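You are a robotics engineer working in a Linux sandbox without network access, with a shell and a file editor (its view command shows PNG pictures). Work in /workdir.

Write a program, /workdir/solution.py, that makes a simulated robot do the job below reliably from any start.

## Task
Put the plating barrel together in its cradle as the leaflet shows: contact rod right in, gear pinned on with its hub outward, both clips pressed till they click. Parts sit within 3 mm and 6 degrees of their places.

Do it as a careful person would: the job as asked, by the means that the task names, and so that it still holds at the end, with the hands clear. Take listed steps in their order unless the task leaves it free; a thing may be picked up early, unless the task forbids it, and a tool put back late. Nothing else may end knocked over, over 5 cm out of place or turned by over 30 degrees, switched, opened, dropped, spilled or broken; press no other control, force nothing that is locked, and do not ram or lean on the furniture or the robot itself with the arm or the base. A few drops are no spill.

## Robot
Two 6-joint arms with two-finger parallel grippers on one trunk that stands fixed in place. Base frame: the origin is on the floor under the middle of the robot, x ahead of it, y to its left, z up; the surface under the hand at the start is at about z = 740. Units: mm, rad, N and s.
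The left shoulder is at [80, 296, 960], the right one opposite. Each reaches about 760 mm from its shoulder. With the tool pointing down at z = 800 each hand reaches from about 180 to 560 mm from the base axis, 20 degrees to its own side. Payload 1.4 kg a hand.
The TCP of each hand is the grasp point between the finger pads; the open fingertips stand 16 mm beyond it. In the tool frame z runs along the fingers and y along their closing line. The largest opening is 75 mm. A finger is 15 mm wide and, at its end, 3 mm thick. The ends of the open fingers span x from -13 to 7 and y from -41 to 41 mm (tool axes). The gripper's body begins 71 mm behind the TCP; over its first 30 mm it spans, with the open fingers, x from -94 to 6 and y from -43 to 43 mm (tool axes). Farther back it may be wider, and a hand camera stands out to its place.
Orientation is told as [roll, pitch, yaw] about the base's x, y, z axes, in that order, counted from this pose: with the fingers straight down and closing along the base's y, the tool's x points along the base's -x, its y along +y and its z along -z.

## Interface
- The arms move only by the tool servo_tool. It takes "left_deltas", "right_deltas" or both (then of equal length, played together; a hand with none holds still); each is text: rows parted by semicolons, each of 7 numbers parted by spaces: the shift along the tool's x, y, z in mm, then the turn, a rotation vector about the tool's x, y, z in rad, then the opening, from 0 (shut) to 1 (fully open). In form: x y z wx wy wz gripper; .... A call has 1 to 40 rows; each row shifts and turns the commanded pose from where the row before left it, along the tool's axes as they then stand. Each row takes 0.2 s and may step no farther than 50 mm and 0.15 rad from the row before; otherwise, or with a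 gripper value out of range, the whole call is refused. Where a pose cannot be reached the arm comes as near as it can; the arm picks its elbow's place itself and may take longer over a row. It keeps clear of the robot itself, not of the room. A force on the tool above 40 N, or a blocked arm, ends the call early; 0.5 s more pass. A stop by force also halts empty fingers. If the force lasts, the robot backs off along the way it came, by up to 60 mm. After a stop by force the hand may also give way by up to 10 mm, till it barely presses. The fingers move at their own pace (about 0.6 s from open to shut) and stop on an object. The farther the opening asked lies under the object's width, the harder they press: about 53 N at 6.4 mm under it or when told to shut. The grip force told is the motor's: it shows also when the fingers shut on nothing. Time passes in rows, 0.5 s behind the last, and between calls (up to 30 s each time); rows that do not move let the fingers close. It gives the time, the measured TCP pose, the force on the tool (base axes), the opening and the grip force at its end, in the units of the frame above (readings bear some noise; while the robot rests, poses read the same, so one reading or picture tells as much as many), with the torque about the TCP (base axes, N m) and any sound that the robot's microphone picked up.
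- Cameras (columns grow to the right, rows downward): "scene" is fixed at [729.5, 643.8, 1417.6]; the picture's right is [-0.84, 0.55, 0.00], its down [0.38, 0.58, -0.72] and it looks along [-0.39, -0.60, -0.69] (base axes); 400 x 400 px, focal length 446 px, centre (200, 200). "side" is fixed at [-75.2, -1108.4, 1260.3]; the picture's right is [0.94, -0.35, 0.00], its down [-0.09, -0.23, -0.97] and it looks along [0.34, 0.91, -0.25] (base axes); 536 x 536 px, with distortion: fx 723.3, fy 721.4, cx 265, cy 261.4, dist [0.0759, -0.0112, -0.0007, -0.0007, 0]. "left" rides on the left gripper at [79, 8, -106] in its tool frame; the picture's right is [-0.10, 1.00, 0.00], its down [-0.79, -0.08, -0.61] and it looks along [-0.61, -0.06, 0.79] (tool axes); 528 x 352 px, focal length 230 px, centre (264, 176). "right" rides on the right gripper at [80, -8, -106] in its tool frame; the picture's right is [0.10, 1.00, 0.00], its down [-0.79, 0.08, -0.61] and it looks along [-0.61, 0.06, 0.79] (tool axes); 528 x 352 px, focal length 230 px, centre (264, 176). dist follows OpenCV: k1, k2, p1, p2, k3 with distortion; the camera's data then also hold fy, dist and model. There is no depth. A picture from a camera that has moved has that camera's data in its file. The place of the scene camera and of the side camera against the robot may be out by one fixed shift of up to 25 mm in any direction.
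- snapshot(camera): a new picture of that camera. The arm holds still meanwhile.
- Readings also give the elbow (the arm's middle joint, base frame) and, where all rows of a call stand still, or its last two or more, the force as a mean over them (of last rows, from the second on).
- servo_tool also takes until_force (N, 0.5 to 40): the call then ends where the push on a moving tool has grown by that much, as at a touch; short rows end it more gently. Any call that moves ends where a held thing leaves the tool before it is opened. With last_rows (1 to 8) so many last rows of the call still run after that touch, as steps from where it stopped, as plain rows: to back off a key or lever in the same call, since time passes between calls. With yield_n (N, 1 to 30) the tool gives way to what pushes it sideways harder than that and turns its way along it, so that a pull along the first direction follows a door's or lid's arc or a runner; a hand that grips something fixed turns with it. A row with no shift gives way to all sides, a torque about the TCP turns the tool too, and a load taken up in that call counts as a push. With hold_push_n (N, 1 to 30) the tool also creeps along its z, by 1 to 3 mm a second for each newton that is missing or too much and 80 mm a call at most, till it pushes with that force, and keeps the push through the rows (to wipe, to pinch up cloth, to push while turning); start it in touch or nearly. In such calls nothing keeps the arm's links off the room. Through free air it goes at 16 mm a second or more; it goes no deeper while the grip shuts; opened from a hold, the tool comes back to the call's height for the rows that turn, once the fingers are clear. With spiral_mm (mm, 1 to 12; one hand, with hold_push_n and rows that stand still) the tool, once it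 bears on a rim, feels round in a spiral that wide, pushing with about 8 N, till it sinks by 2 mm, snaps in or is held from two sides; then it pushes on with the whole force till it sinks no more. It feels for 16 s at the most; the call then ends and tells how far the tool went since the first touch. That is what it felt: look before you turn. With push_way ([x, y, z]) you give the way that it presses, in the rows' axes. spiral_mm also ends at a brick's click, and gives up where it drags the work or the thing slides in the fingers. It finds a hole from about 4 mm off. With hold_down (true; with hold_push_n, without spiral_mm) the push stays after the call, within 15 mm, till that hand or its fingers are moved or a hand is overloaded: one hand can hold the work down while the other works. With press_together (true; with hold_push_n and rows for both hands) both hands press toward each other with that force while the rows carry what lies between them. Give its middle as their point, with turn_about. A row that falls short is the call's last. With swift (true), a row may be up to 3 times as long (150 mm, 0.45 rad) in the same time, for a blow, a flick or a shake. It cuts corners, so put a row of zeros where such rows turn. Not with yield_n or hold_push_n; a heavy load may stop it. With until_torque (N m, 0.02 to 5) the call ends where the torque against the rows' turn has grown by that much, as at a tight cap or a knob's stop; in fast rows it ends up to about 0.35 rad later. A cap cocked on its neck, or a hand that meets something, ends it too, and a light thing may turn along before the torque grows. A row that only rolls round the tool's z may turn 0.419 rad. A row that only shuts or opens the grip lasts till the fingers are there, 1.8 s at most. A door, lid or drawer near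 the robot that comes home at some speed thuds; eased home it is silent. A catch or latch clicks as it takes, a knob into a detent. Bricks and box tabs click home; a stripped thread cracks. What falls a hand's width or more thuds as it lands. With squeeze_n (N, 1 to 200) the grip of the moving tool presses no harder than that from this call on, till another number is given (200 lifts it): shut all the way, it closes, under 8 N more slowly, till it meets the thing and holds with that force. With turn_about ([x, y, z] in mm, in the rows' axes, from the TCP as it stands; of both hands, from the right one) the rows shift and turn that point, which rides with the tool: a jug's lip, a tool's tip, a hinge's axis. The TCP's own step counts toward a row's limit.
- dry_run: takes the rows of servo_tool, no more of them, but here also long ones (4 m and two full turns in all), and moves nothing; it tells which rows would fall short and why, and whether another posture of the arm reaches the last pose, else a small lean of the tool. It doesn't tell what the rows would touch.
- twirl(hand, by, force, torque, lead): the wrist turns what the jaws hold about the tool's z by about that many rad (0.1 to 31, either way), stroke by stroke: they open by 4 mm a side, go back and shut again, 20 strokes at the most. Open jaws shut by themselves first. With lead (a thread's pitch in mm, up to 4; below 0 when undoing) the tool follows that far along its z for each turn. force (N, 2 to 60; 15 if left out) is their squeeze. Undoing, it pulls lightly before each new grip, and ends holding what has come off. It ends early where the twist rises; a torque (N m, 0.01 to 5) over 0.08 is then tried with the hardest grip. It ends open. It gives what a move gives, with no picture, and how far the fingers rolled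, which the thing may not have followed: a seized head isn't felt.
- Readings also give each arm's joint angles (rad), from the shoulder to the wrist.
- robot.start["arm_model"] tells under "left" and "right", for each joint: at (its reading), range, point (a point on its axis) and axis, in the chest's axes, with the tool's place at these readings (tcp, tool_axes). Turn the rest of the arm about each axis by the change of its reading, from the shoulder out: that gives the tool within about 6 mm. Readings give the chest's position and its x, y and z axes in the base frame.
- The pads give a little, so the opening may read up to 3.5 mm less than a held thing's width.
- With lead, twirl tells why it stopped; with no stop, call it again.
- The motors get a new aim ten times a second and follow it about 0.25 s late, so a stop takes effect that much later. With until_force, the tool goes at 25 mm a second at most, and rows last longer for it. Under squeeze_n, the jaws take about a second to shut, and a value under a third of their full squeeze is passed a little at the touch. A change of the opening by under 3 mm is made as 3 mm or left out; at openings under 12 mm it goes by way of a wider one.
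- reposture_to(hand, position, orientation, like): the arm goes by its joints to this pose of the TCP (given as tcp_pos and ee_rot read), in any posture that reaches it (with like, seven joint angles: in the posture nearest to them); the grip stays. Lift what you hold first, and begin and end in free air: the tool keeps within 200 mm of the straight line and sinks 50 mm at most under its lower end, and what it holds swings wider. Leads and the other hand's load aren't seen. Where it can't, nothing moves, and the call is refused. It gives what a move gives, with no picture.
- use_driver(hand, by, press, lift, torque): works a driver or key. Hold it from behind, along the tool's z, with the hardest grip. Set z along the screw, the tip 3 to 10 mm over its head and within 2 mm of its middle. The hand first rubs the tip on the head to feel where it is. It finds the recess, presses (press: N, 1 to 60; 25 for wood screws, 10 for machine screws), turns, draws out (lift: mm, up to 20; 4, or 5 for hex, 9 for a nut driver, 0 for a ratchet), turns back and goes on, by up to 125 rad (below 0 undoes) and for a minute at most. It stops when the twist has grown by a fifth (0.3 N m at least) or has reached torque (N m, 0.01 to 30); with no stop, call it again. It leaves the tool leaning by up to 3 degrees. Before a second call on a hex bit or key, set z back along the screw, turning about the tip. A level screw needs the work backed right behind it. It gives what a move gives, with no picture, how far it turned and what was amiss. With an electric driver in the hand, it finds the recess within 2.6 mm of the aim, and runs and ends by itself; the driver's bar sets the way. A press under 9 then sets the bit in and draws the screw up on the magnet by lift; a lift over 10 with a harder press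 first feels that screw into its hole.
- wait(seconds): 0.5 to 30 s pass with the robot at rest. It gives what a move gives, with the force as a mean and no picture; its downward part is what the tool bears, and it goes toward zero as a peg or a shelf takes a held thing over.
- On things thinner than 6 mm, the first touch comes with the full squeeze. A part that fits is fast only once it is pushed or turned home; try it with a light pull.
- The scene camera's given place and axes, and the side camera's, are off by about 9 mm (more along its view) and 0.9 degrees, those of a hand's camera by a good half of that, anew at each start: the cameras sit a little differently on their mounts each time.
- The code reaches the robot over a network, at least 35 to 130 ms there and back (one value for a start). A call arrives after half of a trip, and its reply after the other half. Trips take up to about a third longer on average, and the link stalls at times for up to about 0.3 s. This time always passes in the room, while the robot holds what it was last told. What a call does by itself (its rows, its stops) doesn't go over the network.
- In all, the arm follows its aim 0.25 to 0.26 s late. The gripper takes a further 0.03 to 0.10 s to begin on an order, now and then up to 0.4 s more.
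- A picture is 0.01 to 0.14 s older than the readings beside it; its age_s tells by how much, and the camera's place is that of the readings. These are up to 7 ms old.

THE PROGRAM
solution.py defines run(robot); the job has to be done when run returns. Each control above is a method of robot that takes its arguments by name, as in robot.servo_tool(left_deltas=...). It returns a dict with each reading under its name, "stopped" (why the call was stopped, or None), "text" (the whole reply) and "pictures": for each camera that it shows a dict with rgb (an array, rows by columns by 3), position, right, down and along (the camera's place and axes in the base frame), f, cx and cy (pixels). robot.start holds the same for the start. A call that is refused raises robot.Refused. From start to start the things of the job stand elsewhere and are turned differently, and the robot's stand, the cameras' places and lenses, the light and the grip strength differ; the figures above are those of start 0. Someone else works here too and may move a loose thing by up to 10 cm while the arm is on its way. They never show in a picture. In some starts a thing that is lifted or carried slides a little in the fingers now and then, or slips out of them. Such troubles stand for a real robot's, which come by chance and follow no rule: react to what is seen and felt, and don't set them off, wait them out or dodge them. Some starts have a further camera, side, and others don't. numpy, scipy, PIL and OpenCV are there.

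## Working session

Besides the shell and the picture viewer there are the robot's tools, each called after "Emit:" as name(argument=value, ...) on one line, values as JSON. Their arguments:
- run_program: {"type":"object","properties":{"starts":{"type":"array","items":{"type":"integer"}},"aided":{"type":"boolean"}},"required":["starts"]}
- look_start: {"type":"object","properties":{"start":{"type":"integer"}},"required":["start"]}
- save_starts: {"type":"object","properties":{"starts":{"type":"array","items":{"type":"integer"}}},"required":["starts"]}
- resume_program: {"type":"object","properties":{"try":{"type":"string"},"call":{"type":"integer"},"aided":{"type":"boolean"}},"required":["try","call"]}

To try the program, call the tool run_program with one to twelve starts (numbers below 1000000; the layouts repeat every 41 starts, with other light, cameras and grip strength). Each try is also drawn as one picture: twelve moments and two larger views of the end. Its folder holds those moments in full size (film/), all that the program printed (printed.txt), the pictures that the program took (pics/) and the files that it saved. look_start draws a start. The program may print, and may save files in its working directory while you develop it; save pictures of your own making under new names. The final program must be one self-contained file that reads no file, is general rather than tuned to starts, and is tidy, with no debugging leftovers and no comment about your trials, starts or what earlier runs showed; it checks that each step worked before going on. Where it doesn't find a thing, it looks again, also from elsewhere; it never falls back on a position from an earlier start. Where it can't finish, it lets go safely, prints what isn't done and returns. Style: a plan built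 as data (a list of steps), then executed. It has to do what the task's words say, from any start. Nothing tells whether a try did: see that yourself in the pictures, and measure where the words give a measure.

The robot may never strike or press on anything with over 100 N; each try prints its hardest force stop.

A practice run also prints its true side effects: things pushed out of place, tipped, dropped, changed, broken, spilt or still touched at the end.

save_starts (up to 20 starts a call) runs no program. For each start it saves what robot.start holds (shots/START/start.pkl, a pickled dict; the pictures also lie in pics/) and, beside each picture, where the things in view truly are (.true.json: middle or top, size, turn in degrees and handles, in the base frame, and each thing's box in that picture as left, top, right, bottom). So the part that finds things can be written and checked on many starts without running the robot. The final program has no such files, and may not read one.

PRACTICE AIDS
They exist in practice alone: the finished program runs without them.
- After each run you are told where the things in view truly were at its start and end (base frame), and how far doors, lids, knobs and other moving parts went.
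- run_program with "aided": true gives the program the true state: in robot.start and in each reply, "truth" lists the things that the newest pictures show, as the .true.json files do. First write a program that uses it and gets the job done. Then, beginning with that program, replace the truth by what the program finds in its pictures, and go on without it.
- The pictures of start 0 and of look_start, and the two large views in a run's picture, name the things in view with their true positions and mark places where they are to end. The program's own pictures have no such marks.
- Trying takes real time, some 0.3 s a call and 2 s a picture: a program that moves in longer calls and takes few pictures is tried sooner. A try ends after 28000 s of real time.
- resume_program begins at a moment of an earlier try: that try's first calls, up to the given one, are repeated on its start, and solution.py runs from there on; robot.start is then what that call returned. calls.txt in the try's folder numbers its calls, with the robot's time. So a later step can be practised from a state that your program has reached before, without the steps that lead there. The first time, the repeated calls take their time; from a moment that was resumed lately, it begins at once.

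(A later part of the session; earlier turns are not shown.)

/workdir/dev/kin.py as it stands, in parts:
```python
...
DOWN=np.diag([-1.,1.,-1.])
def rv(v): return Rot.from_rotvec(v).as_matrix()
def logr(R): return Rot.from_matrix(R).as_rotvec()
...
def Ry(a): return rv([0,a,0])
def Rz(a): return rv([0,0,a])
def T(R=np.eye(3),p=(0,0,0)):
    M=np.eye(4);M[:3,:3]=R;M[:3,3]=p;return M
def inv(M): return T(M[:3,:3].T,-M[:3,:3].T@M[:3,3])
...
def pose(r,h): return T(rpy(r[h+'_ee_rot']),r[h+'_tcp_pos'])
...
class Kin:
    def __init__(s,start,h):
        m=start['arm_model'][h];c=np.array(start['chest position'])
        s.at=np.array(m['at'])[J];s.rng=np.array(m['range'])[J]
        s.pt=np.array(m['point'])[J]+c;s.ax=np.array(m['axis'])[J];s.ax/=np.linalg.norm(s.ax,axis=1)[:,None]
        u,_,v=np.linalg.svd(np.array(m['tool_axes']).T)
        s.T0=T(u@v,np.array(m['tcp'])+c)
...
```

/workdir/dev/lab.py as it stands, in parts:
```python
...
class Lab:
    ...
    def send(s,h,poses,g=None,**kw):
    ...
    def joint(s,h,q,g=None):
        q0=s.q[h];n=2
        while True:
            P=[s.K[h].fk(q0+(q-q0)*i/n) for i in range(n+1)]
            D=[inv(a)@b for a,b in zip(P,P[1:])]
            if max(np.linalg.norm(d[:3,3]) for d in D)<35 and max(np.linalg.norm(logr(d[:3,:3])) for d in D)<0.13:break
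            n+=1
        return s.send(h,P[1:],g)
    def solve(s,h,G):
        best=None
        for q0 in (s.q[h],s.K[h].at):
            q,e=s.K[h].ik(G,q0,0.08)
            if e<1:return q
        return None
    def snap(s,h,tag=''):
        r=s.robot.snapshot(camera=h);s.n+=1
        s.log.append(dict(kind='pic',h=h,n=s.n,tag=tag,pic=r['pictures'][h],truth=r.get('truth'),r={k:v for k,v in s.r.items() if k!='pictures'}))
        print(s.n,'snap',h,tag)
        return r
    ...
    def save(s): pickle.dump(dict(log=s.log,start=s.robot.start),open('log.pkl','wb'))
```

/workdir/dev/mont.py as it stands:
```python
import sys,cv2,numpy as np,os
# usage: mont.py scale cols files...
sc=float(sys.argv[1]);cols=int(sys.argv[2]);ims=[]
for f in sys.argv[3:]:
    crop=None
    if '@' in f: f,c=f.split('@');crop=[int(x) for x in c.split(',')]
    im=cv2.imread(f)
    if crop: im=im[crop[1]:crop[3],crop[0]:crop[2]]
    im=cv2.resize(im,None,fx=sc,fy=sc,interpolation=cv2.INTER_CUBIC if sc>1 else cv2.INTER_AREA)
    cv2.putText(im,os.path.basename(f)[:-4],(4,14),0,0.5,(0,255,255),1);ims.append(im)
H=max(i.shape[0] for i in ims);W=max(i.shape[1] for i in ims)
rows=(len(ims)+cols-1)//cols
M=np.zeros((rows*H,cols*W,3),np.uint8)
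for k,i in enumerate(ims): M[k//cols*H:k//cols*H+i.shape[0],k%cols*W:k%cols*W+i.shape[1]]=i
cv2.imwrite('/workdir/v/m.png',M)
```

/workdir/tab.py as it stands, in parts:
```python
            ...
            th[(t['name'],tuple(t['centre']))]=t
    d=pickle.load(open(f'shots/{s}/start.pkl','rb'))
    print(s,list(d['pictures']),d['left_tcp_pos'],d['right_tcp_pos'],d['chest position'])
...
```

View /workdir/v/m.png

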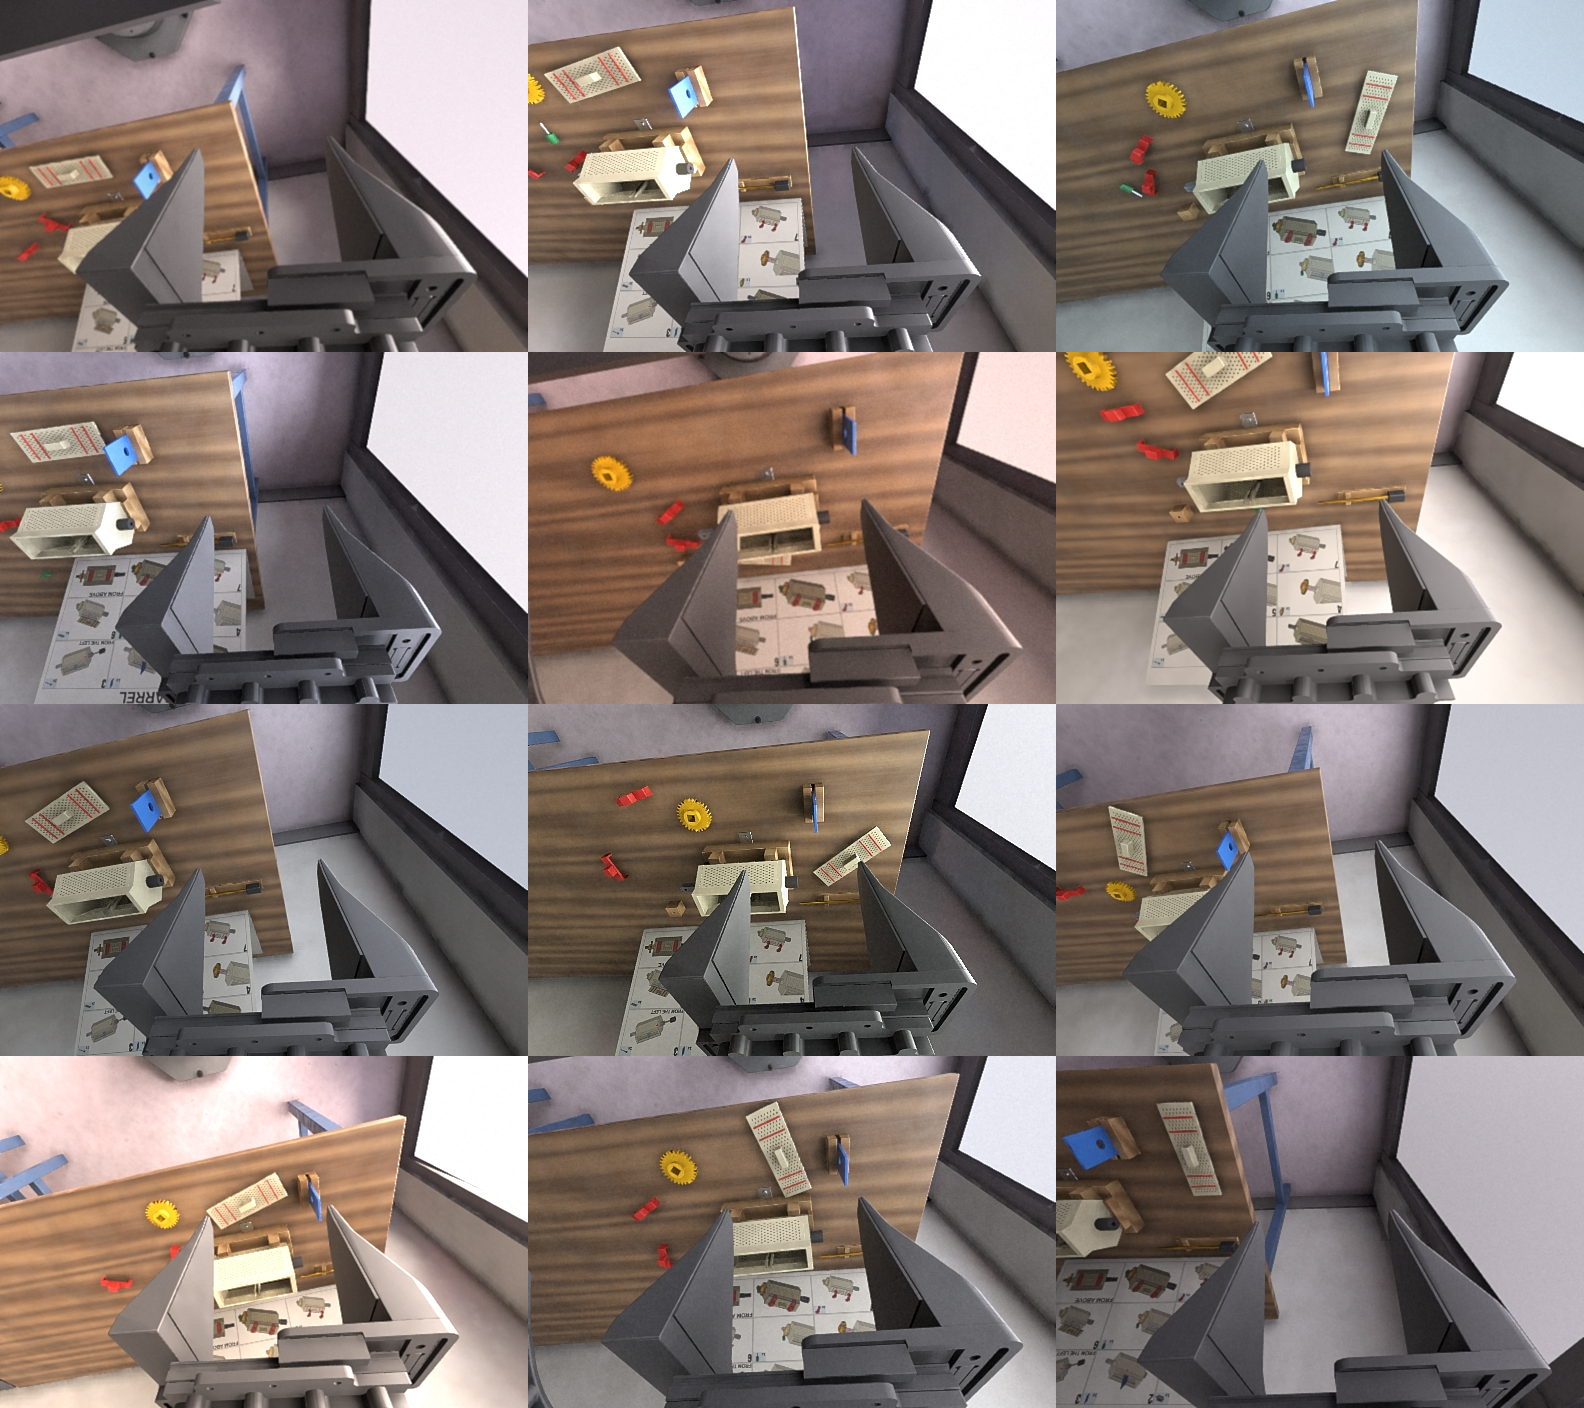

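```bash
cd /workdir && cat > solution.py <<'E'
import sys
sys.path.insert(0,'/workdir/dev')
from lab import *
def run(robot):
    L=Lab(robot)
    try:
        for h,sg in(('left',1),('right',-1)):
            G=T(Ry(-1.0)@DOWN,[560,sg*330,1130]);L.joint(h,L.solve(h,G))
            for g in(1,0.67,0.33,0.0):
                L.send(h,[L.cmd[h]]*4,g);L.snap(h,'fing')
            L.send(h,[L.cmd[h]]*4,1)
        L.joint('left',L.solve('left',T(Rz(-1.3)@Ry(-1.3)@DOWN,[330,170,1020])))
        for yaw in(0,45,90,135,-45):
            q=L.solve('right',T(Rz(np.radians(yaw))@DOWN,[350,-40,940]))
            if q is None: continue
            L.joint('right',q);L.snap('left','other')
            if yaw in(0,90):
                robot.snapshot(camera='side');robot.snapshot(camera='scene')
                L.send('right',[L.cmd['right']]*4,0);L.snap('left','other');L.send('right',[L.cmd['right']]*4,1)
    finally:
        L.save()
E
```

```text
(no output)
```

Emit:
run_program(starts=[3])

```text
start 3: the program ran to its end; ended at 48 s after 41 calls; force stops 0; side effects: none; picture: runs/006_start3/film.png
truly, at the start (base frame, mm): baffle plate middle [325.0, 230.0, 785.0], turned -90.0 degrees; contact rod middle [545.0, 273.0, 755.0], turned 90.0 degrees; drive gear middle [312.0, -6.0, 749.0], turned -126.0 degrees; lock pin middle [467.0, -185.0, 746.0], turned -62.0 degrees; barrel door middle [412.0, 318.0, 753.0], turned 158.0 degrees; door clip middle [456.0, -131.0, 755.0], turned 59.0 degrees; door clip middle [384.0, -100.0, 755.0], turned -141.0 degrees; barrel drum middle [445.0, 87.0, 814.0], turned -90.0 degrees; barrel leaflet middle [700.0, 131.0, 873.0], turned -93.0 degrees
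truly, at the end (base frame, mm): baffle plate middle [325.0, 230.0, 785.0], turned -90.0 degrees; contact rod middle [545.0, 273.0, 755.0], turned 90.0 degrees; drive gear middle [312.0, -6.0, 749.0], turned -126.0 degrees; lock pin middle [467.0, -185.0, 746.0], turned -62.0 degrees; barrel door middle [412.0, 318.0, 753.0], turned 158.0 degrees; door clip middle [456.0, -131.0, 755.0], turned 59.0 degrees; door clip middle [384.0, -100.0, 755.0], turned -141.0 degrees; barrel drum middle [445.0, 87.0, 814.0], turned -90.0 degrees; barrel leaflet middle [700.0, 131.0, 873.0], turned -93.0 degrees
 -0.1, 1.9] 25.0 []
7 snap left fing
8 left t 8.8 at [ 558.3  330.3 1130. ] err [-1.7   0.3   0.01] dq [  3.   2. -11.  19.  13.   7.] None [-1.1, -1.5, -0.7] 0.0 []
9 snap left fing
10 left t 10.6 at [ 558.7  330.9 1129.3] err [-1.3   0.9  -0.69] dq [ 1.  2. -7. 12. 12.  7.] None [-2.1, 0.4, -2.2] 75.0 []
11 right t 13.3 at [ 555.8 -329.7 1128.1] err [-4.19  0.3  -1.88] dq [ 3. -3. -0. 21.  8. -7.] None [-2.8, -0.1, -1.3] 75.0 []
12 right t 14.7 at [ 557.  -329.7 1129.3] err [-2.99  0.3  -0.68] dq [ 3. -5. -0. 14.  6. -5.] None [0.0, 0.2, 0.8] 75.0 []
13 snap right fing
14 right t 16.3 at [ 557.9 -329.7 1129.6] err [-2.09  0.3  -0.38] dq [ 3. -1. -4. 14.  8. -5.] None [-3.5, 0.9, -2.6] 50.0 []
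15 snap right fing
16 right t 18.0 at [ 558.2 -329.8 1129.9] err [-1.79  0.2  -0.08] dq [ 3. -0. -5. 14.  8. -5.] None [-4.2, 0.1, -3.3] 25.0 []
17 snap right fing
18 right t 19.6 at [ 558.1 -329.4 1130.1] err [-1.89  0.6   0.12] dq [ 5. -0. -5. 14.  8. -5.] None [-1.7, -0.5, -0.6] 0.0 []
19 snap right fing
20 right t 21.5 at [ 558.  -329.5 1129.7] err [-1.99  0.5  -0.28] dq [ 3. -1. -5. 14.  8. -5.] None [-1.5, -0.5, -0.6] 74.3 []
21 left t 24.5 at [ 329.8  173.4 1015.9] err [-0.19  3.39 -4.11] dq [-5.  4. -7. 29. 28. 12.] None [1.6, 1.2, 0.3] 75.0 []
22 right t 27.9 at [350.6 -38.  941.6] err [0.6 2.  1.6] dq [  2.  -9.   4. -13.  -7. -17.] None [-4.5, -3.4, -1.7] 74.3 []
23 snap left other
24 right t 29.9 at [349.7 -39.2 940.9] err [-0.3  0.8  0.9] dq [-0. -3. -0. -1. -5. -7.] None [-2.9, -2.8, -2.3] 0.0 []
25 snap left other
26 right t 31.9 at [349.5 -39.5 941.2] err [-0.5  0.5  1.2] dq [-0. -2. -2.  2. -4. -3.] None [0.9, 1.4, 1.0] 74.8 []
27 right t 33.9 at [349.6 -38.7 940.6] err [-0.39  1.31  0.61] dq [-1. -5.  5. -7. -4. 25.] None [-4.4, -4.9, -1.6] 74.8 []
28 snap left other
29 right t 36.1 at [347.9 -41.4 938.7] err [-2.09 -1.4  -1.29] dq [-3.  3.  2.  6. -5. 20.] None [4.4, 3.9, 1.3] 74.8 []
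30 snap left other
31 right t 38.1 at [349.  -40.8 939.2] err [-0.99 -0.8  -0.79] dq [-3.  1.  2.  3. -5.  3.] None [-1.0, -0.8, -0.8] 0.0 []
32 snap left other
33 right t 40.3 at [348.8 -40.8 939.2] err [-1.19 -0.8  -0.79] dq [-1. -1.  5.  1. -5.  1.] None [4.2, 3.9, 2.1] 75.0 []
34 right t 42.3 at [348.2 -41.5 939.4] err [-1.79 -1.5  -0.6 ] dq [ -1.   9. -11.  14.  -5.  25.] None [2.7, 2.5, 0.9] 75.0 []
35 snap left other
36 right t 48.1 at [348.1 -40.5 940.6] err [-1.9 -0.5  0.6] dq [  1.  -6.   6.  -2.  -4. -21.] None [-1.8, -1.1, 0.6] 75.0 []
37 snap left other
```

```bash
cd /workdir; cat > dev/dump.py <<'E'
import pickle,cv2,sys,os
L=pickle.load(open(sys.argv[1]+'/log.pkl','rb'));os.makedirs(sys.argv[2],exist_ok=True)
for e in L['log']:
    if e['kind']=='pic': cv2.imwrite(sys.argv[2]+'/%03d.png'%e['n'],e['pic']['rgb'][...,::-1]);print(e['n'],e['h'],e['tag'],end='; ')
E
python3 dev/dump.py runs/006_start3 d6; ls runs/006_start3/pics/*.png
```

```text
3 left fing; 5 left fing; 7 left fing; 9 left fing; 13 right fing; 15 right fing; 17 right fing; 19 right fing; 23 left other; 25 left other; 28 left other; 30 left other; 32 left other; 35 left other; 37 left other; runs/006_start3/pics/000_left.png
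runs/006_start3/pics/000_right.png
runs/006_start3/pics/000_scene.png
runs/006_start3/pics/000_side.png
runs/006_start3/pics/003_left.png
runs/006_start3/pics/006_left.png
runs/006_start3/pics/008_left.png
runs/006_start3/pics/010_left.png
runs/006_start3/pics/015_right.png
runs/006_start3/pics/018_right.png
runs/006_start3/pics/020_right.png
runs/006_start3/pics/022_right.png
runs/006_start3/pics/028_left.png
runs/006_start3/pics/029_side.png
runs/006_start3/pics/030_scene.png
runs/006_start3/pics/032_left.png
runs/006_start3/pics/036_left.png
runs/006_start3/pics/038_left.png
runs/006_start3/pics/039_side.png
runs/006_start3/pics/040_scene.png
runs/006_start3/pics/042_left.png
runs/006_start3/pics/046_left.png
runs/006_start3/pics/049_left.png
```

```bash
cd /workdir/d6; python3 ../dev/mont.py 1.5 2 023.png 025.png 030.png 032.png 035.png 037.png; cp ../v/m.png ../v/m1.png; python3 ../dev/mont.py 2 2 003.png@80,130,470,352 009.png@80,130,470,352 013.png@60,130,450,352 019.png@60,130,450,352
```

```text
(no output)
```

View /workdir/v/m1.png

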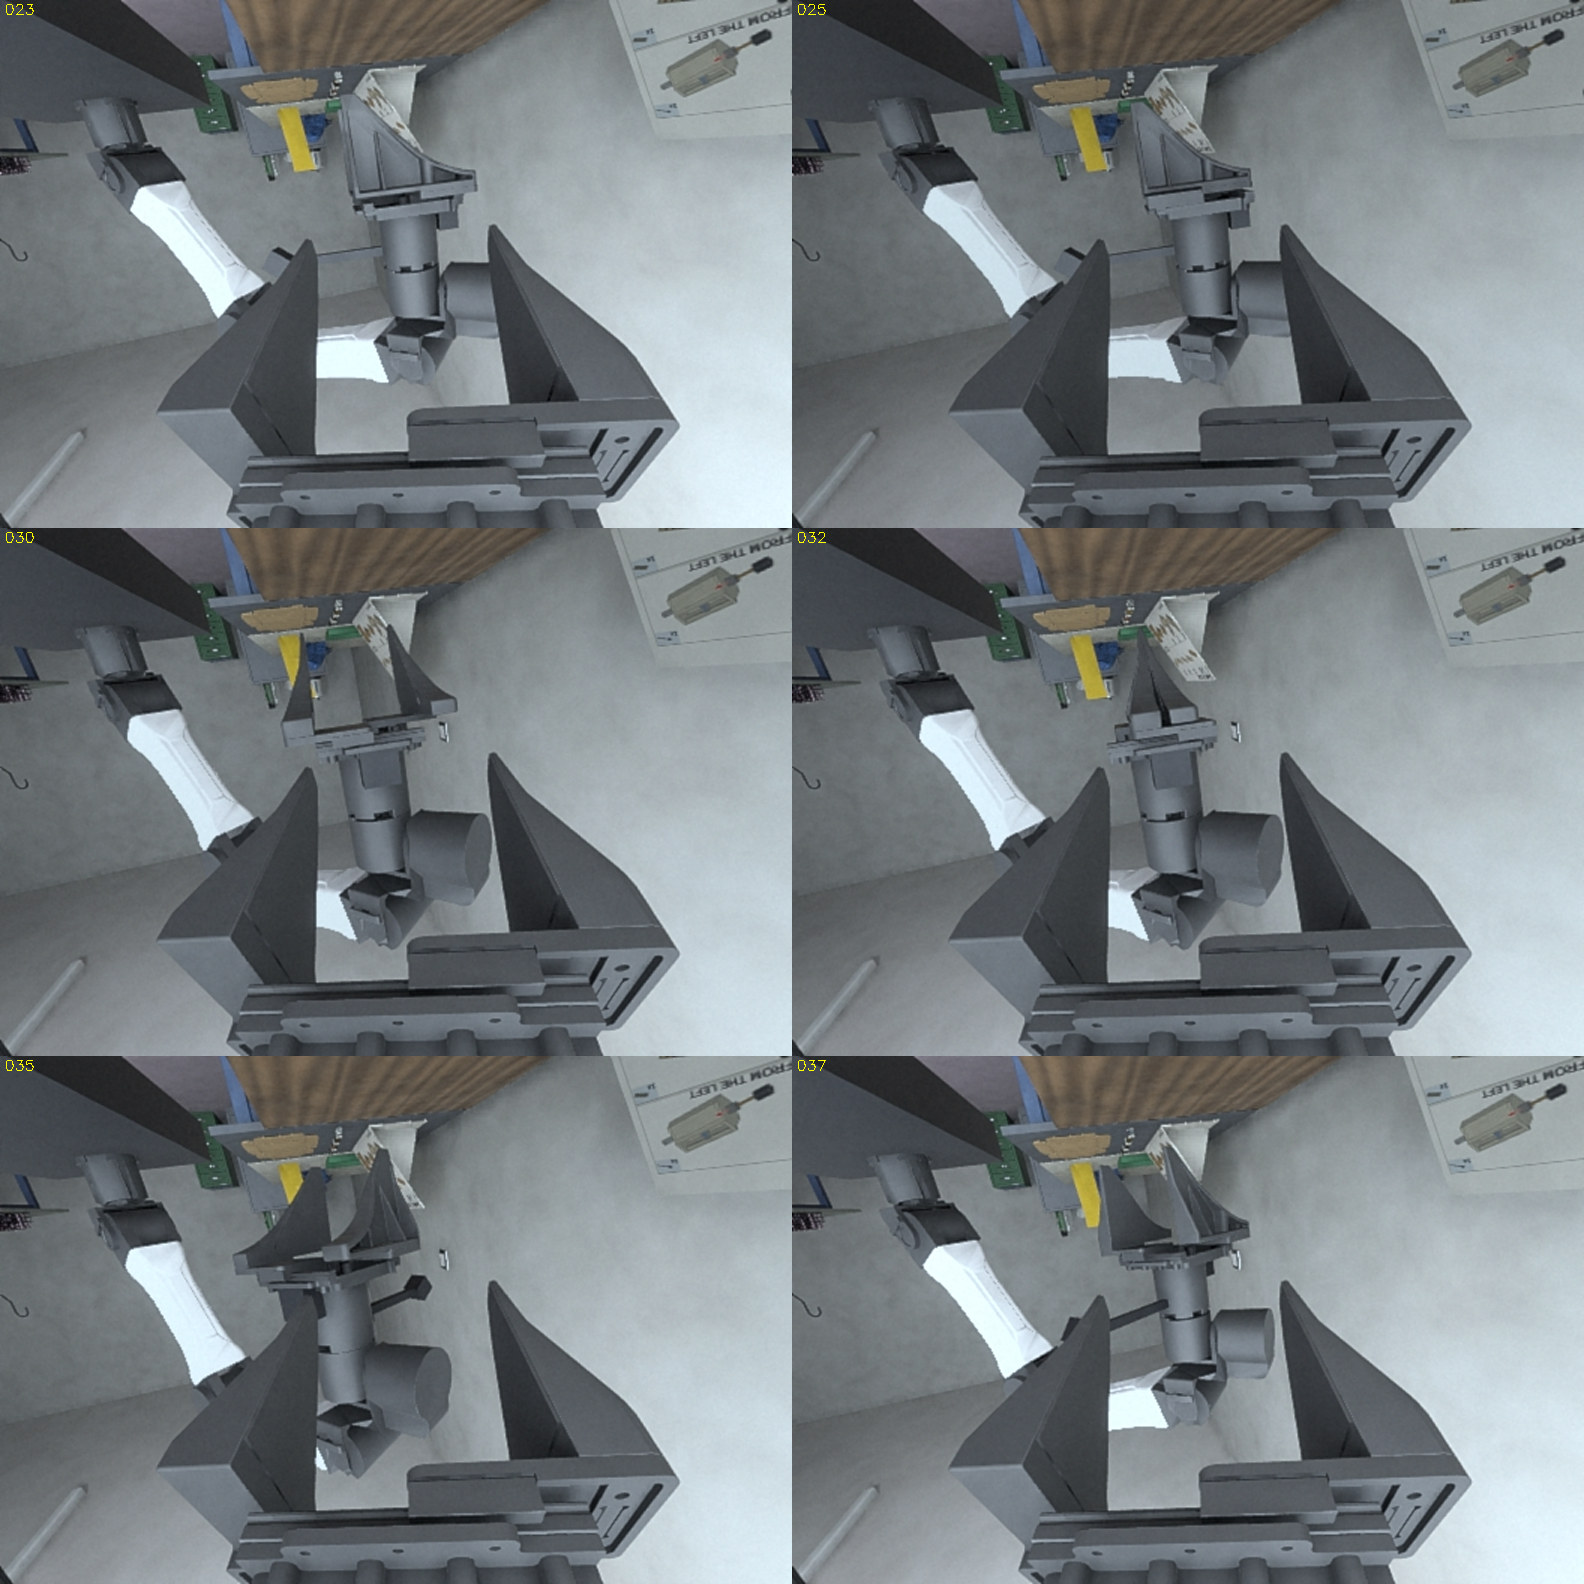

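View /workdir/v/m.png

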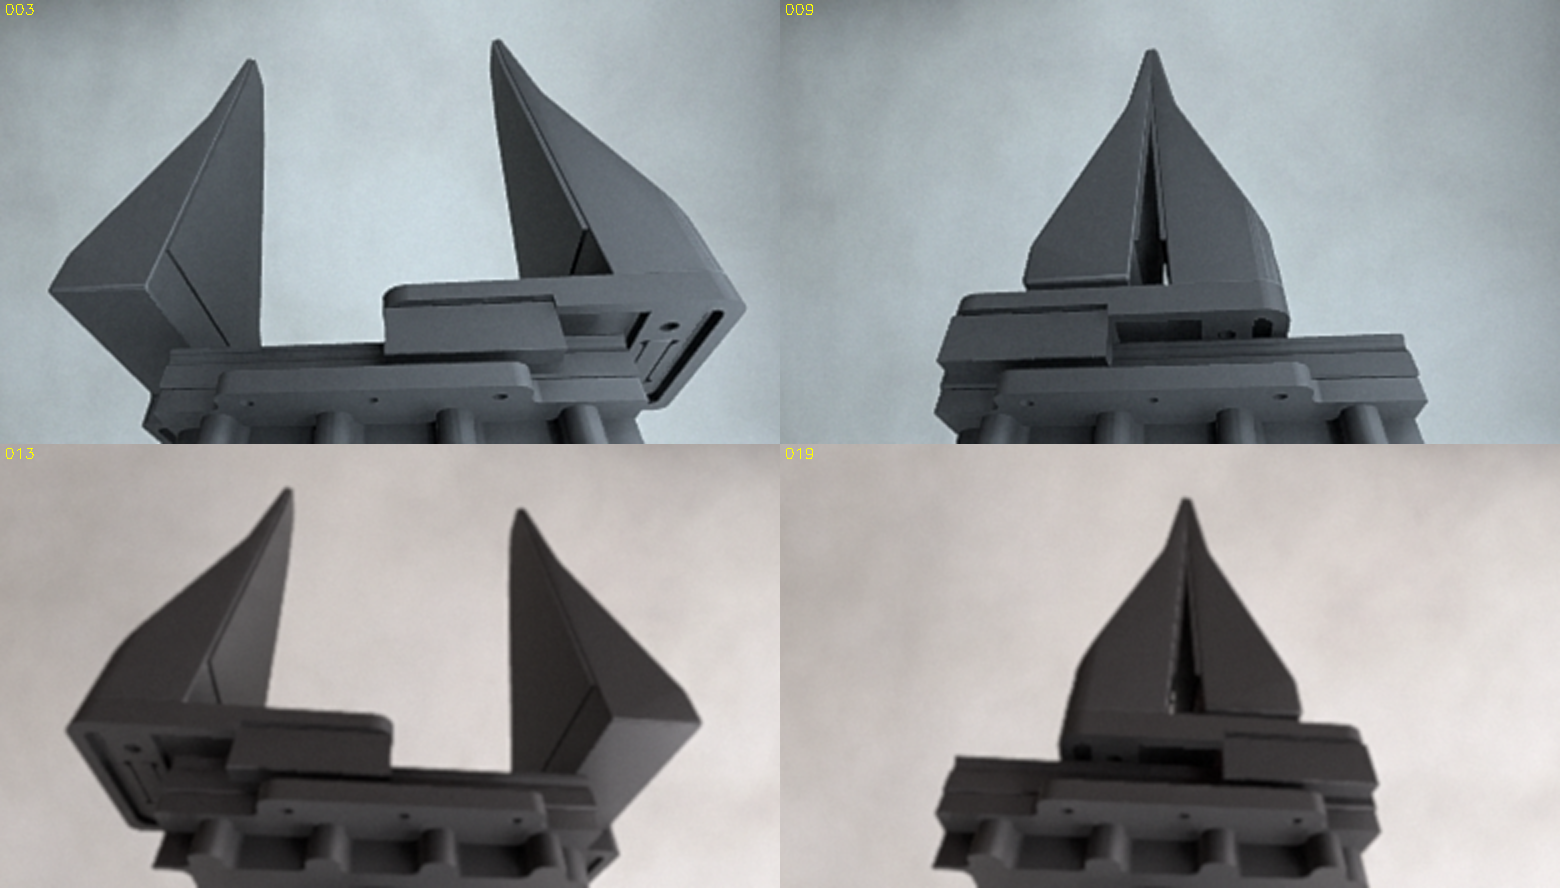

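```bash
cd /workdir && cat > dev/vis.py <<'E'
import numpy as np,cv2
from scipy.spatial import ConvexHull
from kin import *

def unit(v):
    v=np.asarray(v,float);return v/np.linalg.norm(v,axis=-1,keepdims=True)
def put(M,P): return np.asarray(P,float)@M[:3,:3].T+M[:3,3]
def twist(x): return T(rv(x[3:6]),x[:3])
def untwist(M): return np.r_[M[:3,3],logr(M[:3,:3])]
def across(axis):
    a=unit(axis);u=unit(np.cross(a,[0,0,1] if abs(a[2])<0.9 else [1,0,0]));return u,np.cross(a,u)
def circle(c,axis,r,n):
    u,v=across(axis);t=np.arange(n)*2*np.pi/n
    return np.asarray(c,float)+r*(np.outer(np.cos(t),u)+np.outer(np.sin(t),v))
def planes(V):
    E=ConvexHull(V).equations
    return E[np.unique(np.round(E,4),axis=0,return_index=True)[1]]

class Shape:
    def __init__(s,step=3.0):
        s.step=step;s.P=np.zeros((0,3));s.D=np.zeros((0,3));s.W=np.zeros(0);s.solids=[];s.hulls=[];s.rounds=[];s.counts=[];s.fixed=None
    def add(s,P,D,w):
        s.P=np.vstack([s.P,P]);s.D=np.vstack([s.D,unit(D)]);s.W=np.r_[s.W,np.full(len(P),w)]
    def line(s,a,b,w=1.0,trim=1.0,n=None):
        a=np.array(a,float);b=np.array(b,float);L=np.linalg.norm(b-a)
        n=n or max(1,round((L-2*trim)/s.step))
        if Shape.frozen is not None: n=Shape.frozen[len(s.counts)]
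        s.counts.append(n)
        t=(trim+(np.arange(n)+.5)/n*(L-2*trim))/L
        s.add(a+np.outer(t,b-a),np.tile(b-a,(n,1)),w)
    frozen=None
    def path(s,V,w=1.0,shut=False,trim=1.0):
        V=list(V)
        for a,b in zip(V,V[1:]+V[:1] if shut else V[1:]): s.line(a,b,w,trim)
    def ring(s,c,axis,r,w=1.0,n=24):
        P=circle(c,axis,r,n);s.add(P,np.cross(axis,P-c),w)
    def solid(s,V):
        V=np.array(V,float);s.hulls.append(V);s.solids.append(planes(V))
    def prism(s,A,B,w=1.0):
        s.solid(np.vstack([A,B]))
        if w:
            s.path(A,w,True);s.path(B,w,True)
            for a,b in zip(A,B): s.line(a,b,w)
    def box(s,x,y,z,w=1.0):
        q=[(x[0],y[0]),(x[1],y[0]),(x[1],y[1]),(x[0],y[1])]
        s.prism([(*p,z[0]) for p in q],[(*p,z[1]) for p in q],w)
    def round(s,a,b,ra,rb=None,ends=(1,1),w=1.0,n=None):
        a=np.array(a,float);b=np.array(b,float);rb=ra if rb is None else rb
        s.solid(np.vstack([circle(a,b-a,ra,16),circle(b,b-a,rb,16)]))
        for c,r,e in((a,ra,ends[0]),(b,rb,ends[1])):
            if e: s.ring(c,b-a,r,w*e)
        if w: s.rounds.append((a,b,ra,rb,w,n or max(2,round(np.linalg.norm(b-a)/s.step))))
    def edges(s,eye):
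        P,D,W=[s.P],[s.D],[s.W]
        for a,b,ra,rb,w,n in s.rounds:
            ax=unit(b-a);e=eye-a;e=e-ax*(e@ax);d=np.linalg.norm(e)+1e-9;e=e/d
            c=min(0.99,(ra+rb)/2/d);t=((np.arange(n)+.5)/n)[:,None]
            for sg in(1,-1):
                o=c*e+sg*np.sqrt(1-c*c)*np.cross(ax,e);p,q=a+ra*o,b+rb*o
                P.append(p+t*(q-p));D.append(np.tile(unit(q-p),(n,1)));W.append(np.full(n,w))
        return np.vstack(P),np.vstack(D),np.concatenate(W)
    def hides(s,eye,P,grow=-0.15):
        out=np.zeros(len(P),bool);V=P-eye
        for E in s.solids:
            num=grow-(E[:,:3]@eye+E[:,3]);den=V@E[:,:3].T
            t=num/np.where(np.abs(den)<1e-9,1e-9,den)
            out|=np.where(den<0,t,0).max(1)<np.where(den>=0,t,1).min(1).clip(max=1)
        return out

class Picture:
    def __init__(s,pic):
        s.rgb=pic['rgb'];s.f=pic['f'];s.c=np.array([pic['cx'],pic['cy']])-0.5
        s.im=cv2.GaussianBlur(s.rgb.astype(np.float32),(0,0),0.6)
        s.pose=T(np.array([pic['right'],pic['down'],pic['along']]).T,pic['position'])
        u,_,v=np.linalg.svd(s.pose[:3,:3]);s.pose[:3,:3]=u@v
    def project(s,Q): return Q[...,:2]/np.maximum(Q[...,2:],1)*s.f+s.c
    def ray(s,uv): 
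        uv=np.asarray(uv,float);return np.concatenate([(uv-s.c)/s.f,np.ones(uv.shape[:-1]+(1,))],-1)
    def sample(s,U,im=None):
        U=U.astype(np.float32);return cv2.remap(s.im if im is None else im,U[...,0],U[...,1],cv2.INTER_LINEAR,borderMode=cv2.BORDER_REPLICATE)
    def visible(s,shape,X,others=()):
        """indices, points, picture places, normals and weights of the edge points in view; X takes the shape to the camera"""
        eye=inv(X)[:3,3];P,D,W=shape.edges(eye);Q=put(X,P);U=s.project(Q)
        t=s.project(put(X,P+0.5*D))-U;L=np.linalg.norm(t,axis=1)+1e-9
        h,w=s.rgb.shape[:2]
        k=np.flatnonzero((Q[:,2]>15)&(U>2).all(1)&(U<[w-3,h-3]).all(1))
        k=k[~shape.hides(eye,P[k])]
        for o,Y,grow in others:
            I=inv(Y);k=k[~o.hides(I[:3,3],put(I,Q[k]),grow)]
        N=np.c_[-t[:,1],t[:,0]]/L[:,None]
        return k,P[k],U[k],N[k],(W*np.minimum(1,L*2*shape.step/3))[k]
    def crossings(s,U,N,reach):
        """steps in colour along each normal: offsets and strengths"""
        o=np.arange(-reach-1,reach+1.01,0.5);A=np.c_[N[:,1],-N[:,0]]
        G=U[:,None]+o[None,:,None]*N[:,None]
        prof=sum(s.sample(G+a*A[:,None]) for a in(-1,0,1))/3
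        d=prof[:,2:]-prof[:,:-2];g=np.linalg.norm(d,axis=2)/(20+prof[:,1:-1].mean(2))**0.5
        a,b,c=g[:,:-2],g[:,1:-1],g[:,2:]
        peak=(b>a)&(b>=c)
        off=o[2:-2]+0.25*(a-c)/np.minimum(a-2*b+c,-1e-9)*peak
        return off,np.where(peak,b,0)

def pick(off,g,res,sig):
    sc=g*g/(g*g+1.0)*np.minimum(1,g/(0.5*g.max(1,keepdims=True)+1e-9))
    sc=sc/(1+((off-res[:,None])/sig)**2)**2
    j=sc.argmax(1);i=np.arange(len(j))
    return off[i,j],sc[i,j]

def draw(pic,items,sc=3,crop=None):
    im=cv2.resize(pic.rgb[...,::-1],None,fx=sc,fy=sc,interpolation=cv2.INTER_CUBIC)
    for U,col in items:
        for u in U: cv2.circle(im,tuple(np.round(((u+.5)*sc-.5)*16).astype(int)),14,col,-1,cv2.LINE_AA,4)
    if crop is not None: im=im[crop[1]*sc:crop[3]*sc,crop[0]*sc:crop[2]*sc]
    return im
def tile(ims,cols,path='/workdir/v/m.png'):
    H=max(i.shape[0] for i in ims);W=max(i.shape[1] for i in ims);rows=(len(ims)+cols-1)//cols
    M=np.zeros((rows*H,cols*W,3),np.uint8)
    for k,i in enumerate(ims): M[k//cols*H:k//cols*H+i.shape[0],k%cols*W:k%cols*W+i.shape[1]]=i
    cv2.imwrite(path,M)
def grid(rgb,crop,sc,step=10,gain=1.0):
    x0,y0,x1,y1=crop
    im=cv2.resize((255*(rgb[y0:y1,x0:x1,::-1]/255.)**(1/gain)).astype(np.uint8),None,fx=sc,fy=sc,interpolation=cv2.INTER_CUBIC)
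    for x in range(-(-x0//step)*step,x1,step):
        for y in range(-(-y0//step)*step,y1,step):
            cv2.circle(im,(int((x-x0+.5)*sc),int((y-y0+.5)*sc)),1,(0,255,255) if x%50==0 or y%50==0 else(0,160,0),-1)
        if x%50==0: cv2.putText(im,str(x),(int((x-x0)*sc)-10,12),0,0.45,(0,255,255),1)
    for y in range(-(-y0//50)*50,y1,50): cv2.putText(im,str(y),(0,int((y-y0)*sc)+4),0,0.45,(0,255,255),1)
    return im
E
python3 - <<'E'
import sys;sys.path.insert(0,'dev')
from vis import *
import pickle
L=pickle.load(open('runs/006_start3/log.pkl','rb'))
P={e['n']:e for e in L['log'] if e['kind']=='pic'}
tile([grid(P[n]['pic']['rgb'],(90,140,470,352),4,gain=1.4) for n in(3,7)],1)
for n in P: print(n,P[n]['r'][P[n]['h']+'_gripper_width'])
E
```

```text
3 75.0
5 50.0
7 25.0
9 0.0
13 75.0
15 50.0
17 25.0
19 0.0
23 75.0
25 75.0
28 75.0
30 75.0
32 75.0
35 75.0
37 75.0
```

View /workdir/v/m.png

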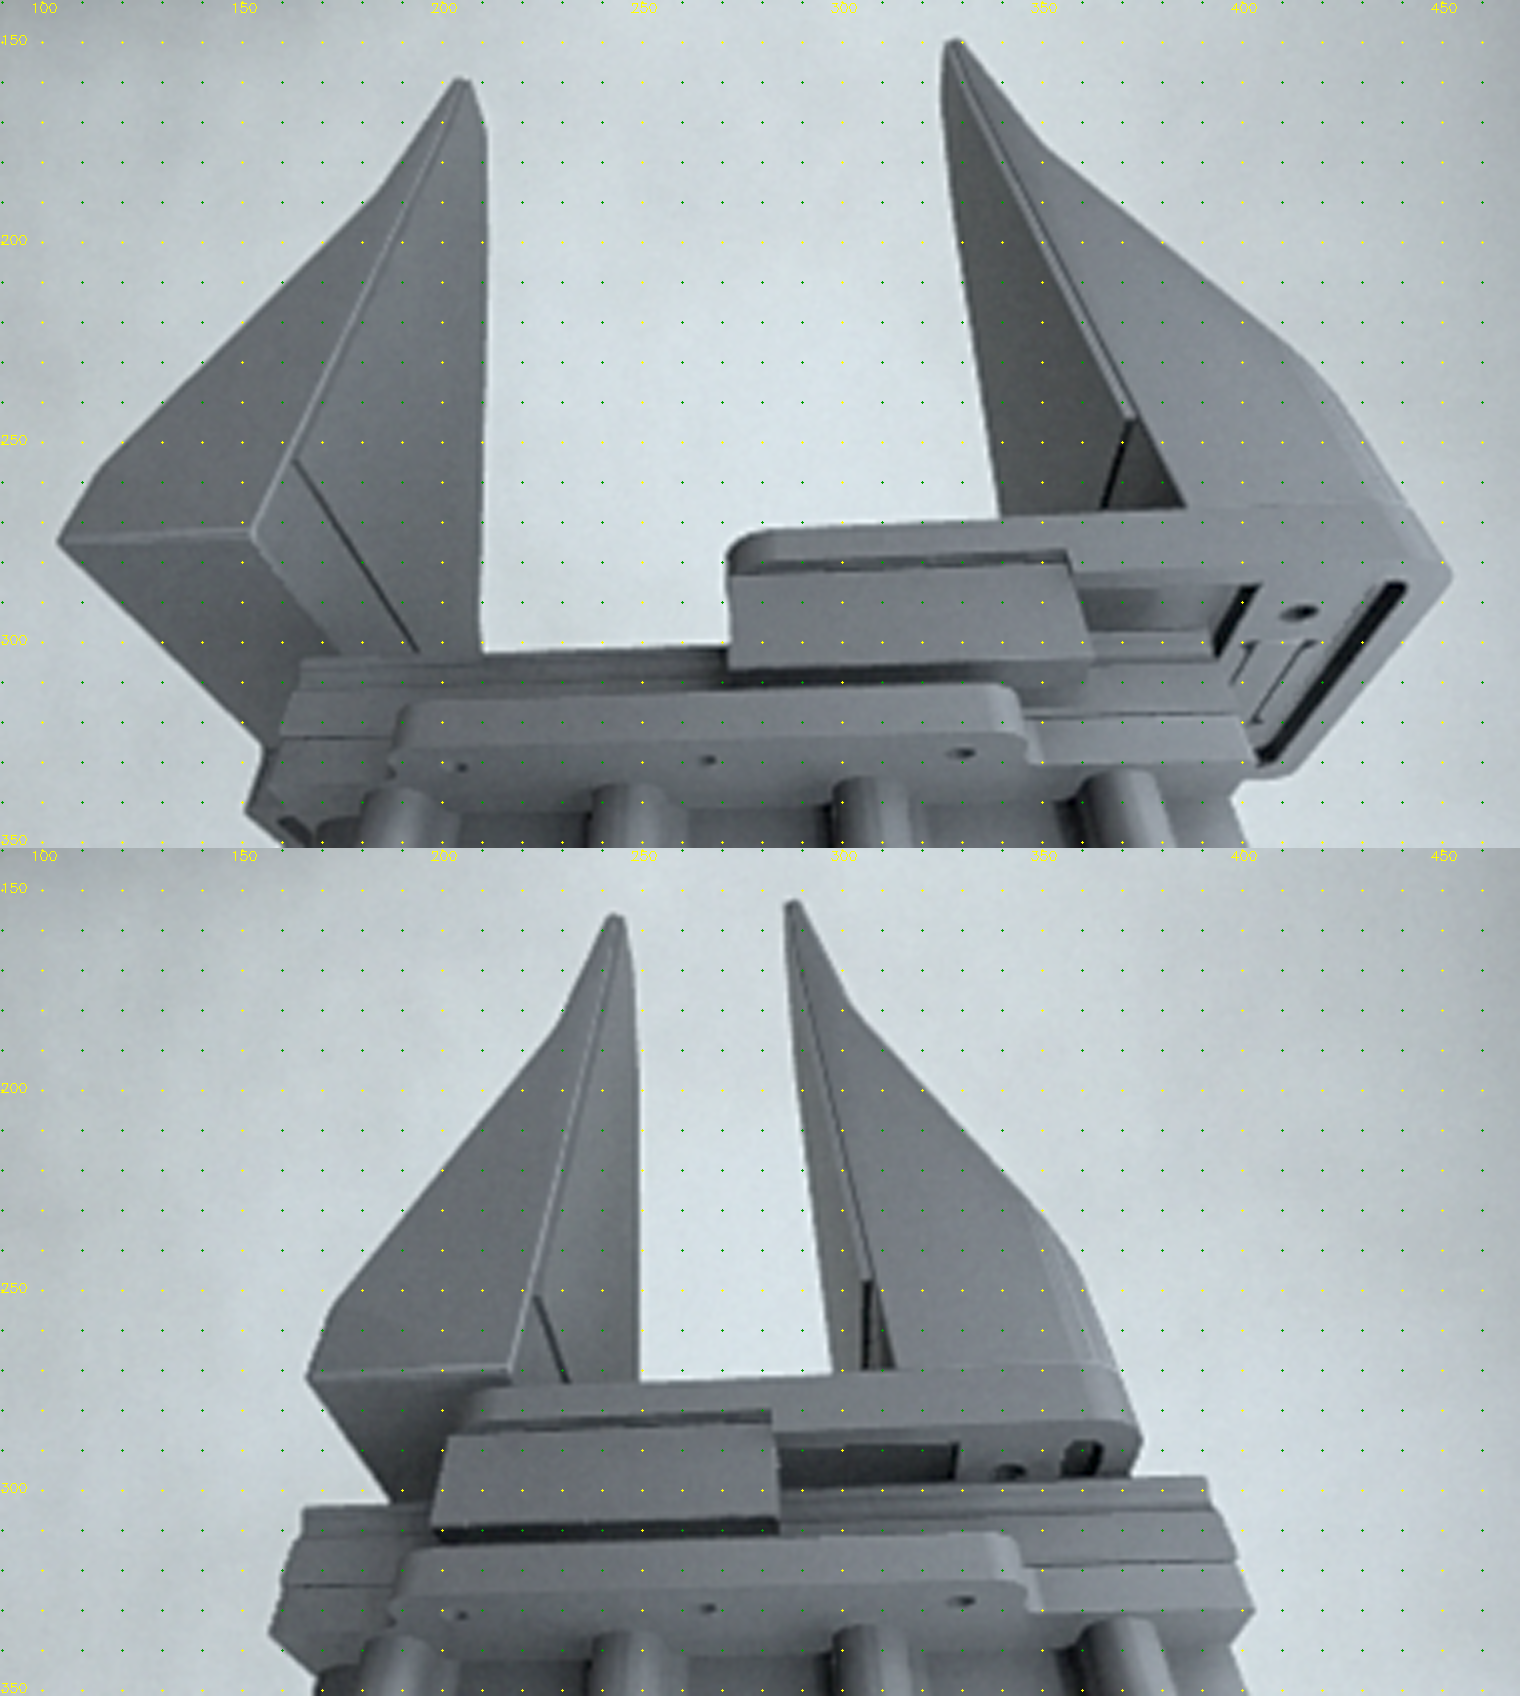

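```bash
cd /workdir && cat >> dev/vis.py <<'E'

def edge_maps(pic,spread=1.5):
    """for 8 directions of the normal, how much of an edge lies near each pixel"""
    key=('maps',spread)
    if key not in pic.__dict__:
        im=cv2.GaussianBlur(pic.im,(0,0),0.6);k=1/(20+im.mean(2))**0.5/4
        gx=cv2.Sobel(im,-1,1,0)*k[...,None];gy=cv2.Sobel(im,-1,0,1)*k[...,None]
        xx,xy,yy=(gx*gx).sum(2),(gx*gy).sum(2),(gy*gy).sum(2);tot=xx+yy+1e-6
        out=[]
        for a in np.arange(8)*np.pi/8:
            c,s=np.cos(a),np.sin(a);e=c*c*xx+2*c*s*xy+s*s*yy
            m=((e/tot)**6*e/(e+3.0)).astype(np.float32)
            if spread>1: m=cv2.dilate(m,cv2.getStructuringElement(cv2.MORPH_ELLIPSE,(2*int(spread)+1,)*2))
            out.append(cv2.GaussianBlur(m,(0,0),0.6*spread))
        pic.__dict__[key]=np.array(out)
    return pic.__dict__[key]
def scores(pic,U,N,W,spread=1.5):
    """U: (poses, points, 2)"""
    m=edge_maps(pic,spread);b=np.round(np.arctan2(N[...,1],N[...,0])*8/np.pi).astype(int)%8
    u=np.round(U[...,0]).astype(int);v=np.round(U[...,1]).astype(int)
    ok=(u>=0)&(v>=0)&(u<m.shape[2])&(v<m.shape[1])
    return (np.where(ok,m[b,v*ok,u*ok],0.15)*W).sum(-1)/W.sum(-1)
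E
cat > dev/cal_grip.py <<'E'
import sys;sys.path.insert(0,'dev')
from vis import *
import pickle
np.set_printoptions(suppress=True,precision=2,linewidth=200)
L=pickle.load(open('runs/006_start3/log.pkl','rb'))
P={e['n']:e for e in L['log'] if e['kind']=='pic'}
MIR=np.diag([1,-1,1,1.]);MX=np.diag([-1,1,1,1.])
# nominal mount, in the left hand's terms
nom=[]
S=[pickle.load(open(f'shots/{s}/start.pkl','rb')) for s in range(40)]
for h in('left','right'):
    X=[inv(pose(d,h))@Picture(d['pictures'][h]).pose for d in S]
    m=T(Rot.from_matrix([x[:3,:3] for x in X]).mean().as_matrix(),np.median([x[:3,3] for x in X],0))
    if h=='right': m=MIR@m@MX
    print(h,m[:3,3],np.degrees(logr(m[:3,:3])));nom.append(m)
NOM=nom[0];print(np.round(NOM,4).tolist())
def px(p): return (np.array(p,float)+.5)/4-.5+[90,140]
p3=Picture(P[3]['pic'])
X0=inv(NOM)
def tri(a,b,sg):
    ra,rb=p3.ray(px(a)),p3.ray(px(b));d=X0[:3,1]*sg*25
    z=np.linalg.lstsq(np.c_[ra,-rb],d,rcond=None)[0];return ra*z[0]
A=[((470,82),(624,68)),((455,79),(609,66)),((378,198),(557,177)),((101,468),(332,456)),((58,541),(307,529)),((486,128),(633,115)),((489,250),(640,240))]
B=[((948,40),(786,55)),((961,39),(800,53)),((1046,148),(854,163)),((1320,375),(1058,386)),((1410,505),(1116,520)),((1452,575),(1143,592)),((941,80),(786,92)),((947,150),(789,162)),((729,555),(463,565)),((729,668),(432,680))]
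QA=np.array([tri(a,b,-1) for a,b in A]);QB=np.array([tri(a,b,1) for a,b in B])
print(put(NOM,QA),put(NOM,QB))
def at(p,z): return p3.ray(px(p))*z
def onplane(p,axis,val):
    r=NOM[:3,:3]@p3.ray(px(p));t=(val-NOM[axis,3])/r[axis];return NOM[:3,3]+t*r
pickle.dump(dict(NOM=NOM,A=put(NOM,QA),B=put(NOM,QB)),open('dev/g0.pkl','wb'))
print(onplane((481,650),1,-38.5),onplane((1000,518),1,39.5),onplane((262,745),2,-62),onplane((1293,773),2,-72),onplane((760,531),2,-63),onplane((1185,507),2,-63))
E
python3 dev/cal_grip.py
```

```text
left [  79.47    7.66 -106.42] [-28.44 -31.34  91.76]
right [  79.15    8.01 -107.64] [-28.43 -31.37  91.75]
[[-0.0973, -0.7872, -0.609, 79.4736], [0.9953, -0.0771, -0.0595, 7.6592], [-0.0001, -0.6119, 0.791, -106.424], [0.0, 0.0, 0.0, 1.0]]
[[  0.87 -36.42  16.41]
 [  1.51 -38.77  16.66]
 [  1.12 -43.73 -11.35]
 [ -0.11 -62.91 -50.89]
 [  0.59 -62.4  -59.35]
 [ -9.28 -36.46  17.59]
 [-22.88 -36.41   2.23]] [[  1.89  39.25  15.53]
 [  1.22  41.51  16.56]
 [  1.31  46.12 -11.66]
 [  1.26  61.17 -49.41]
 [  0.03  62.32 -62.47]
 [ -0.98  62.66 -68.16]
 [ -6.67  39.09  17.22]
 [-13.86  38.58   8.08]
 [ -2.15   2.78 -62.7 ]
 [ -0.84   2.58 -73.02]]
[-61.4  -38.5  -43.77] [-48.71  39.5  -34.27] [-43.21 -58.27 -62.  ] [-32.74  57.2  -72.  ] [  2.24   5.86 -63.  ] [  2.55  42.49 -63.  ]
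```

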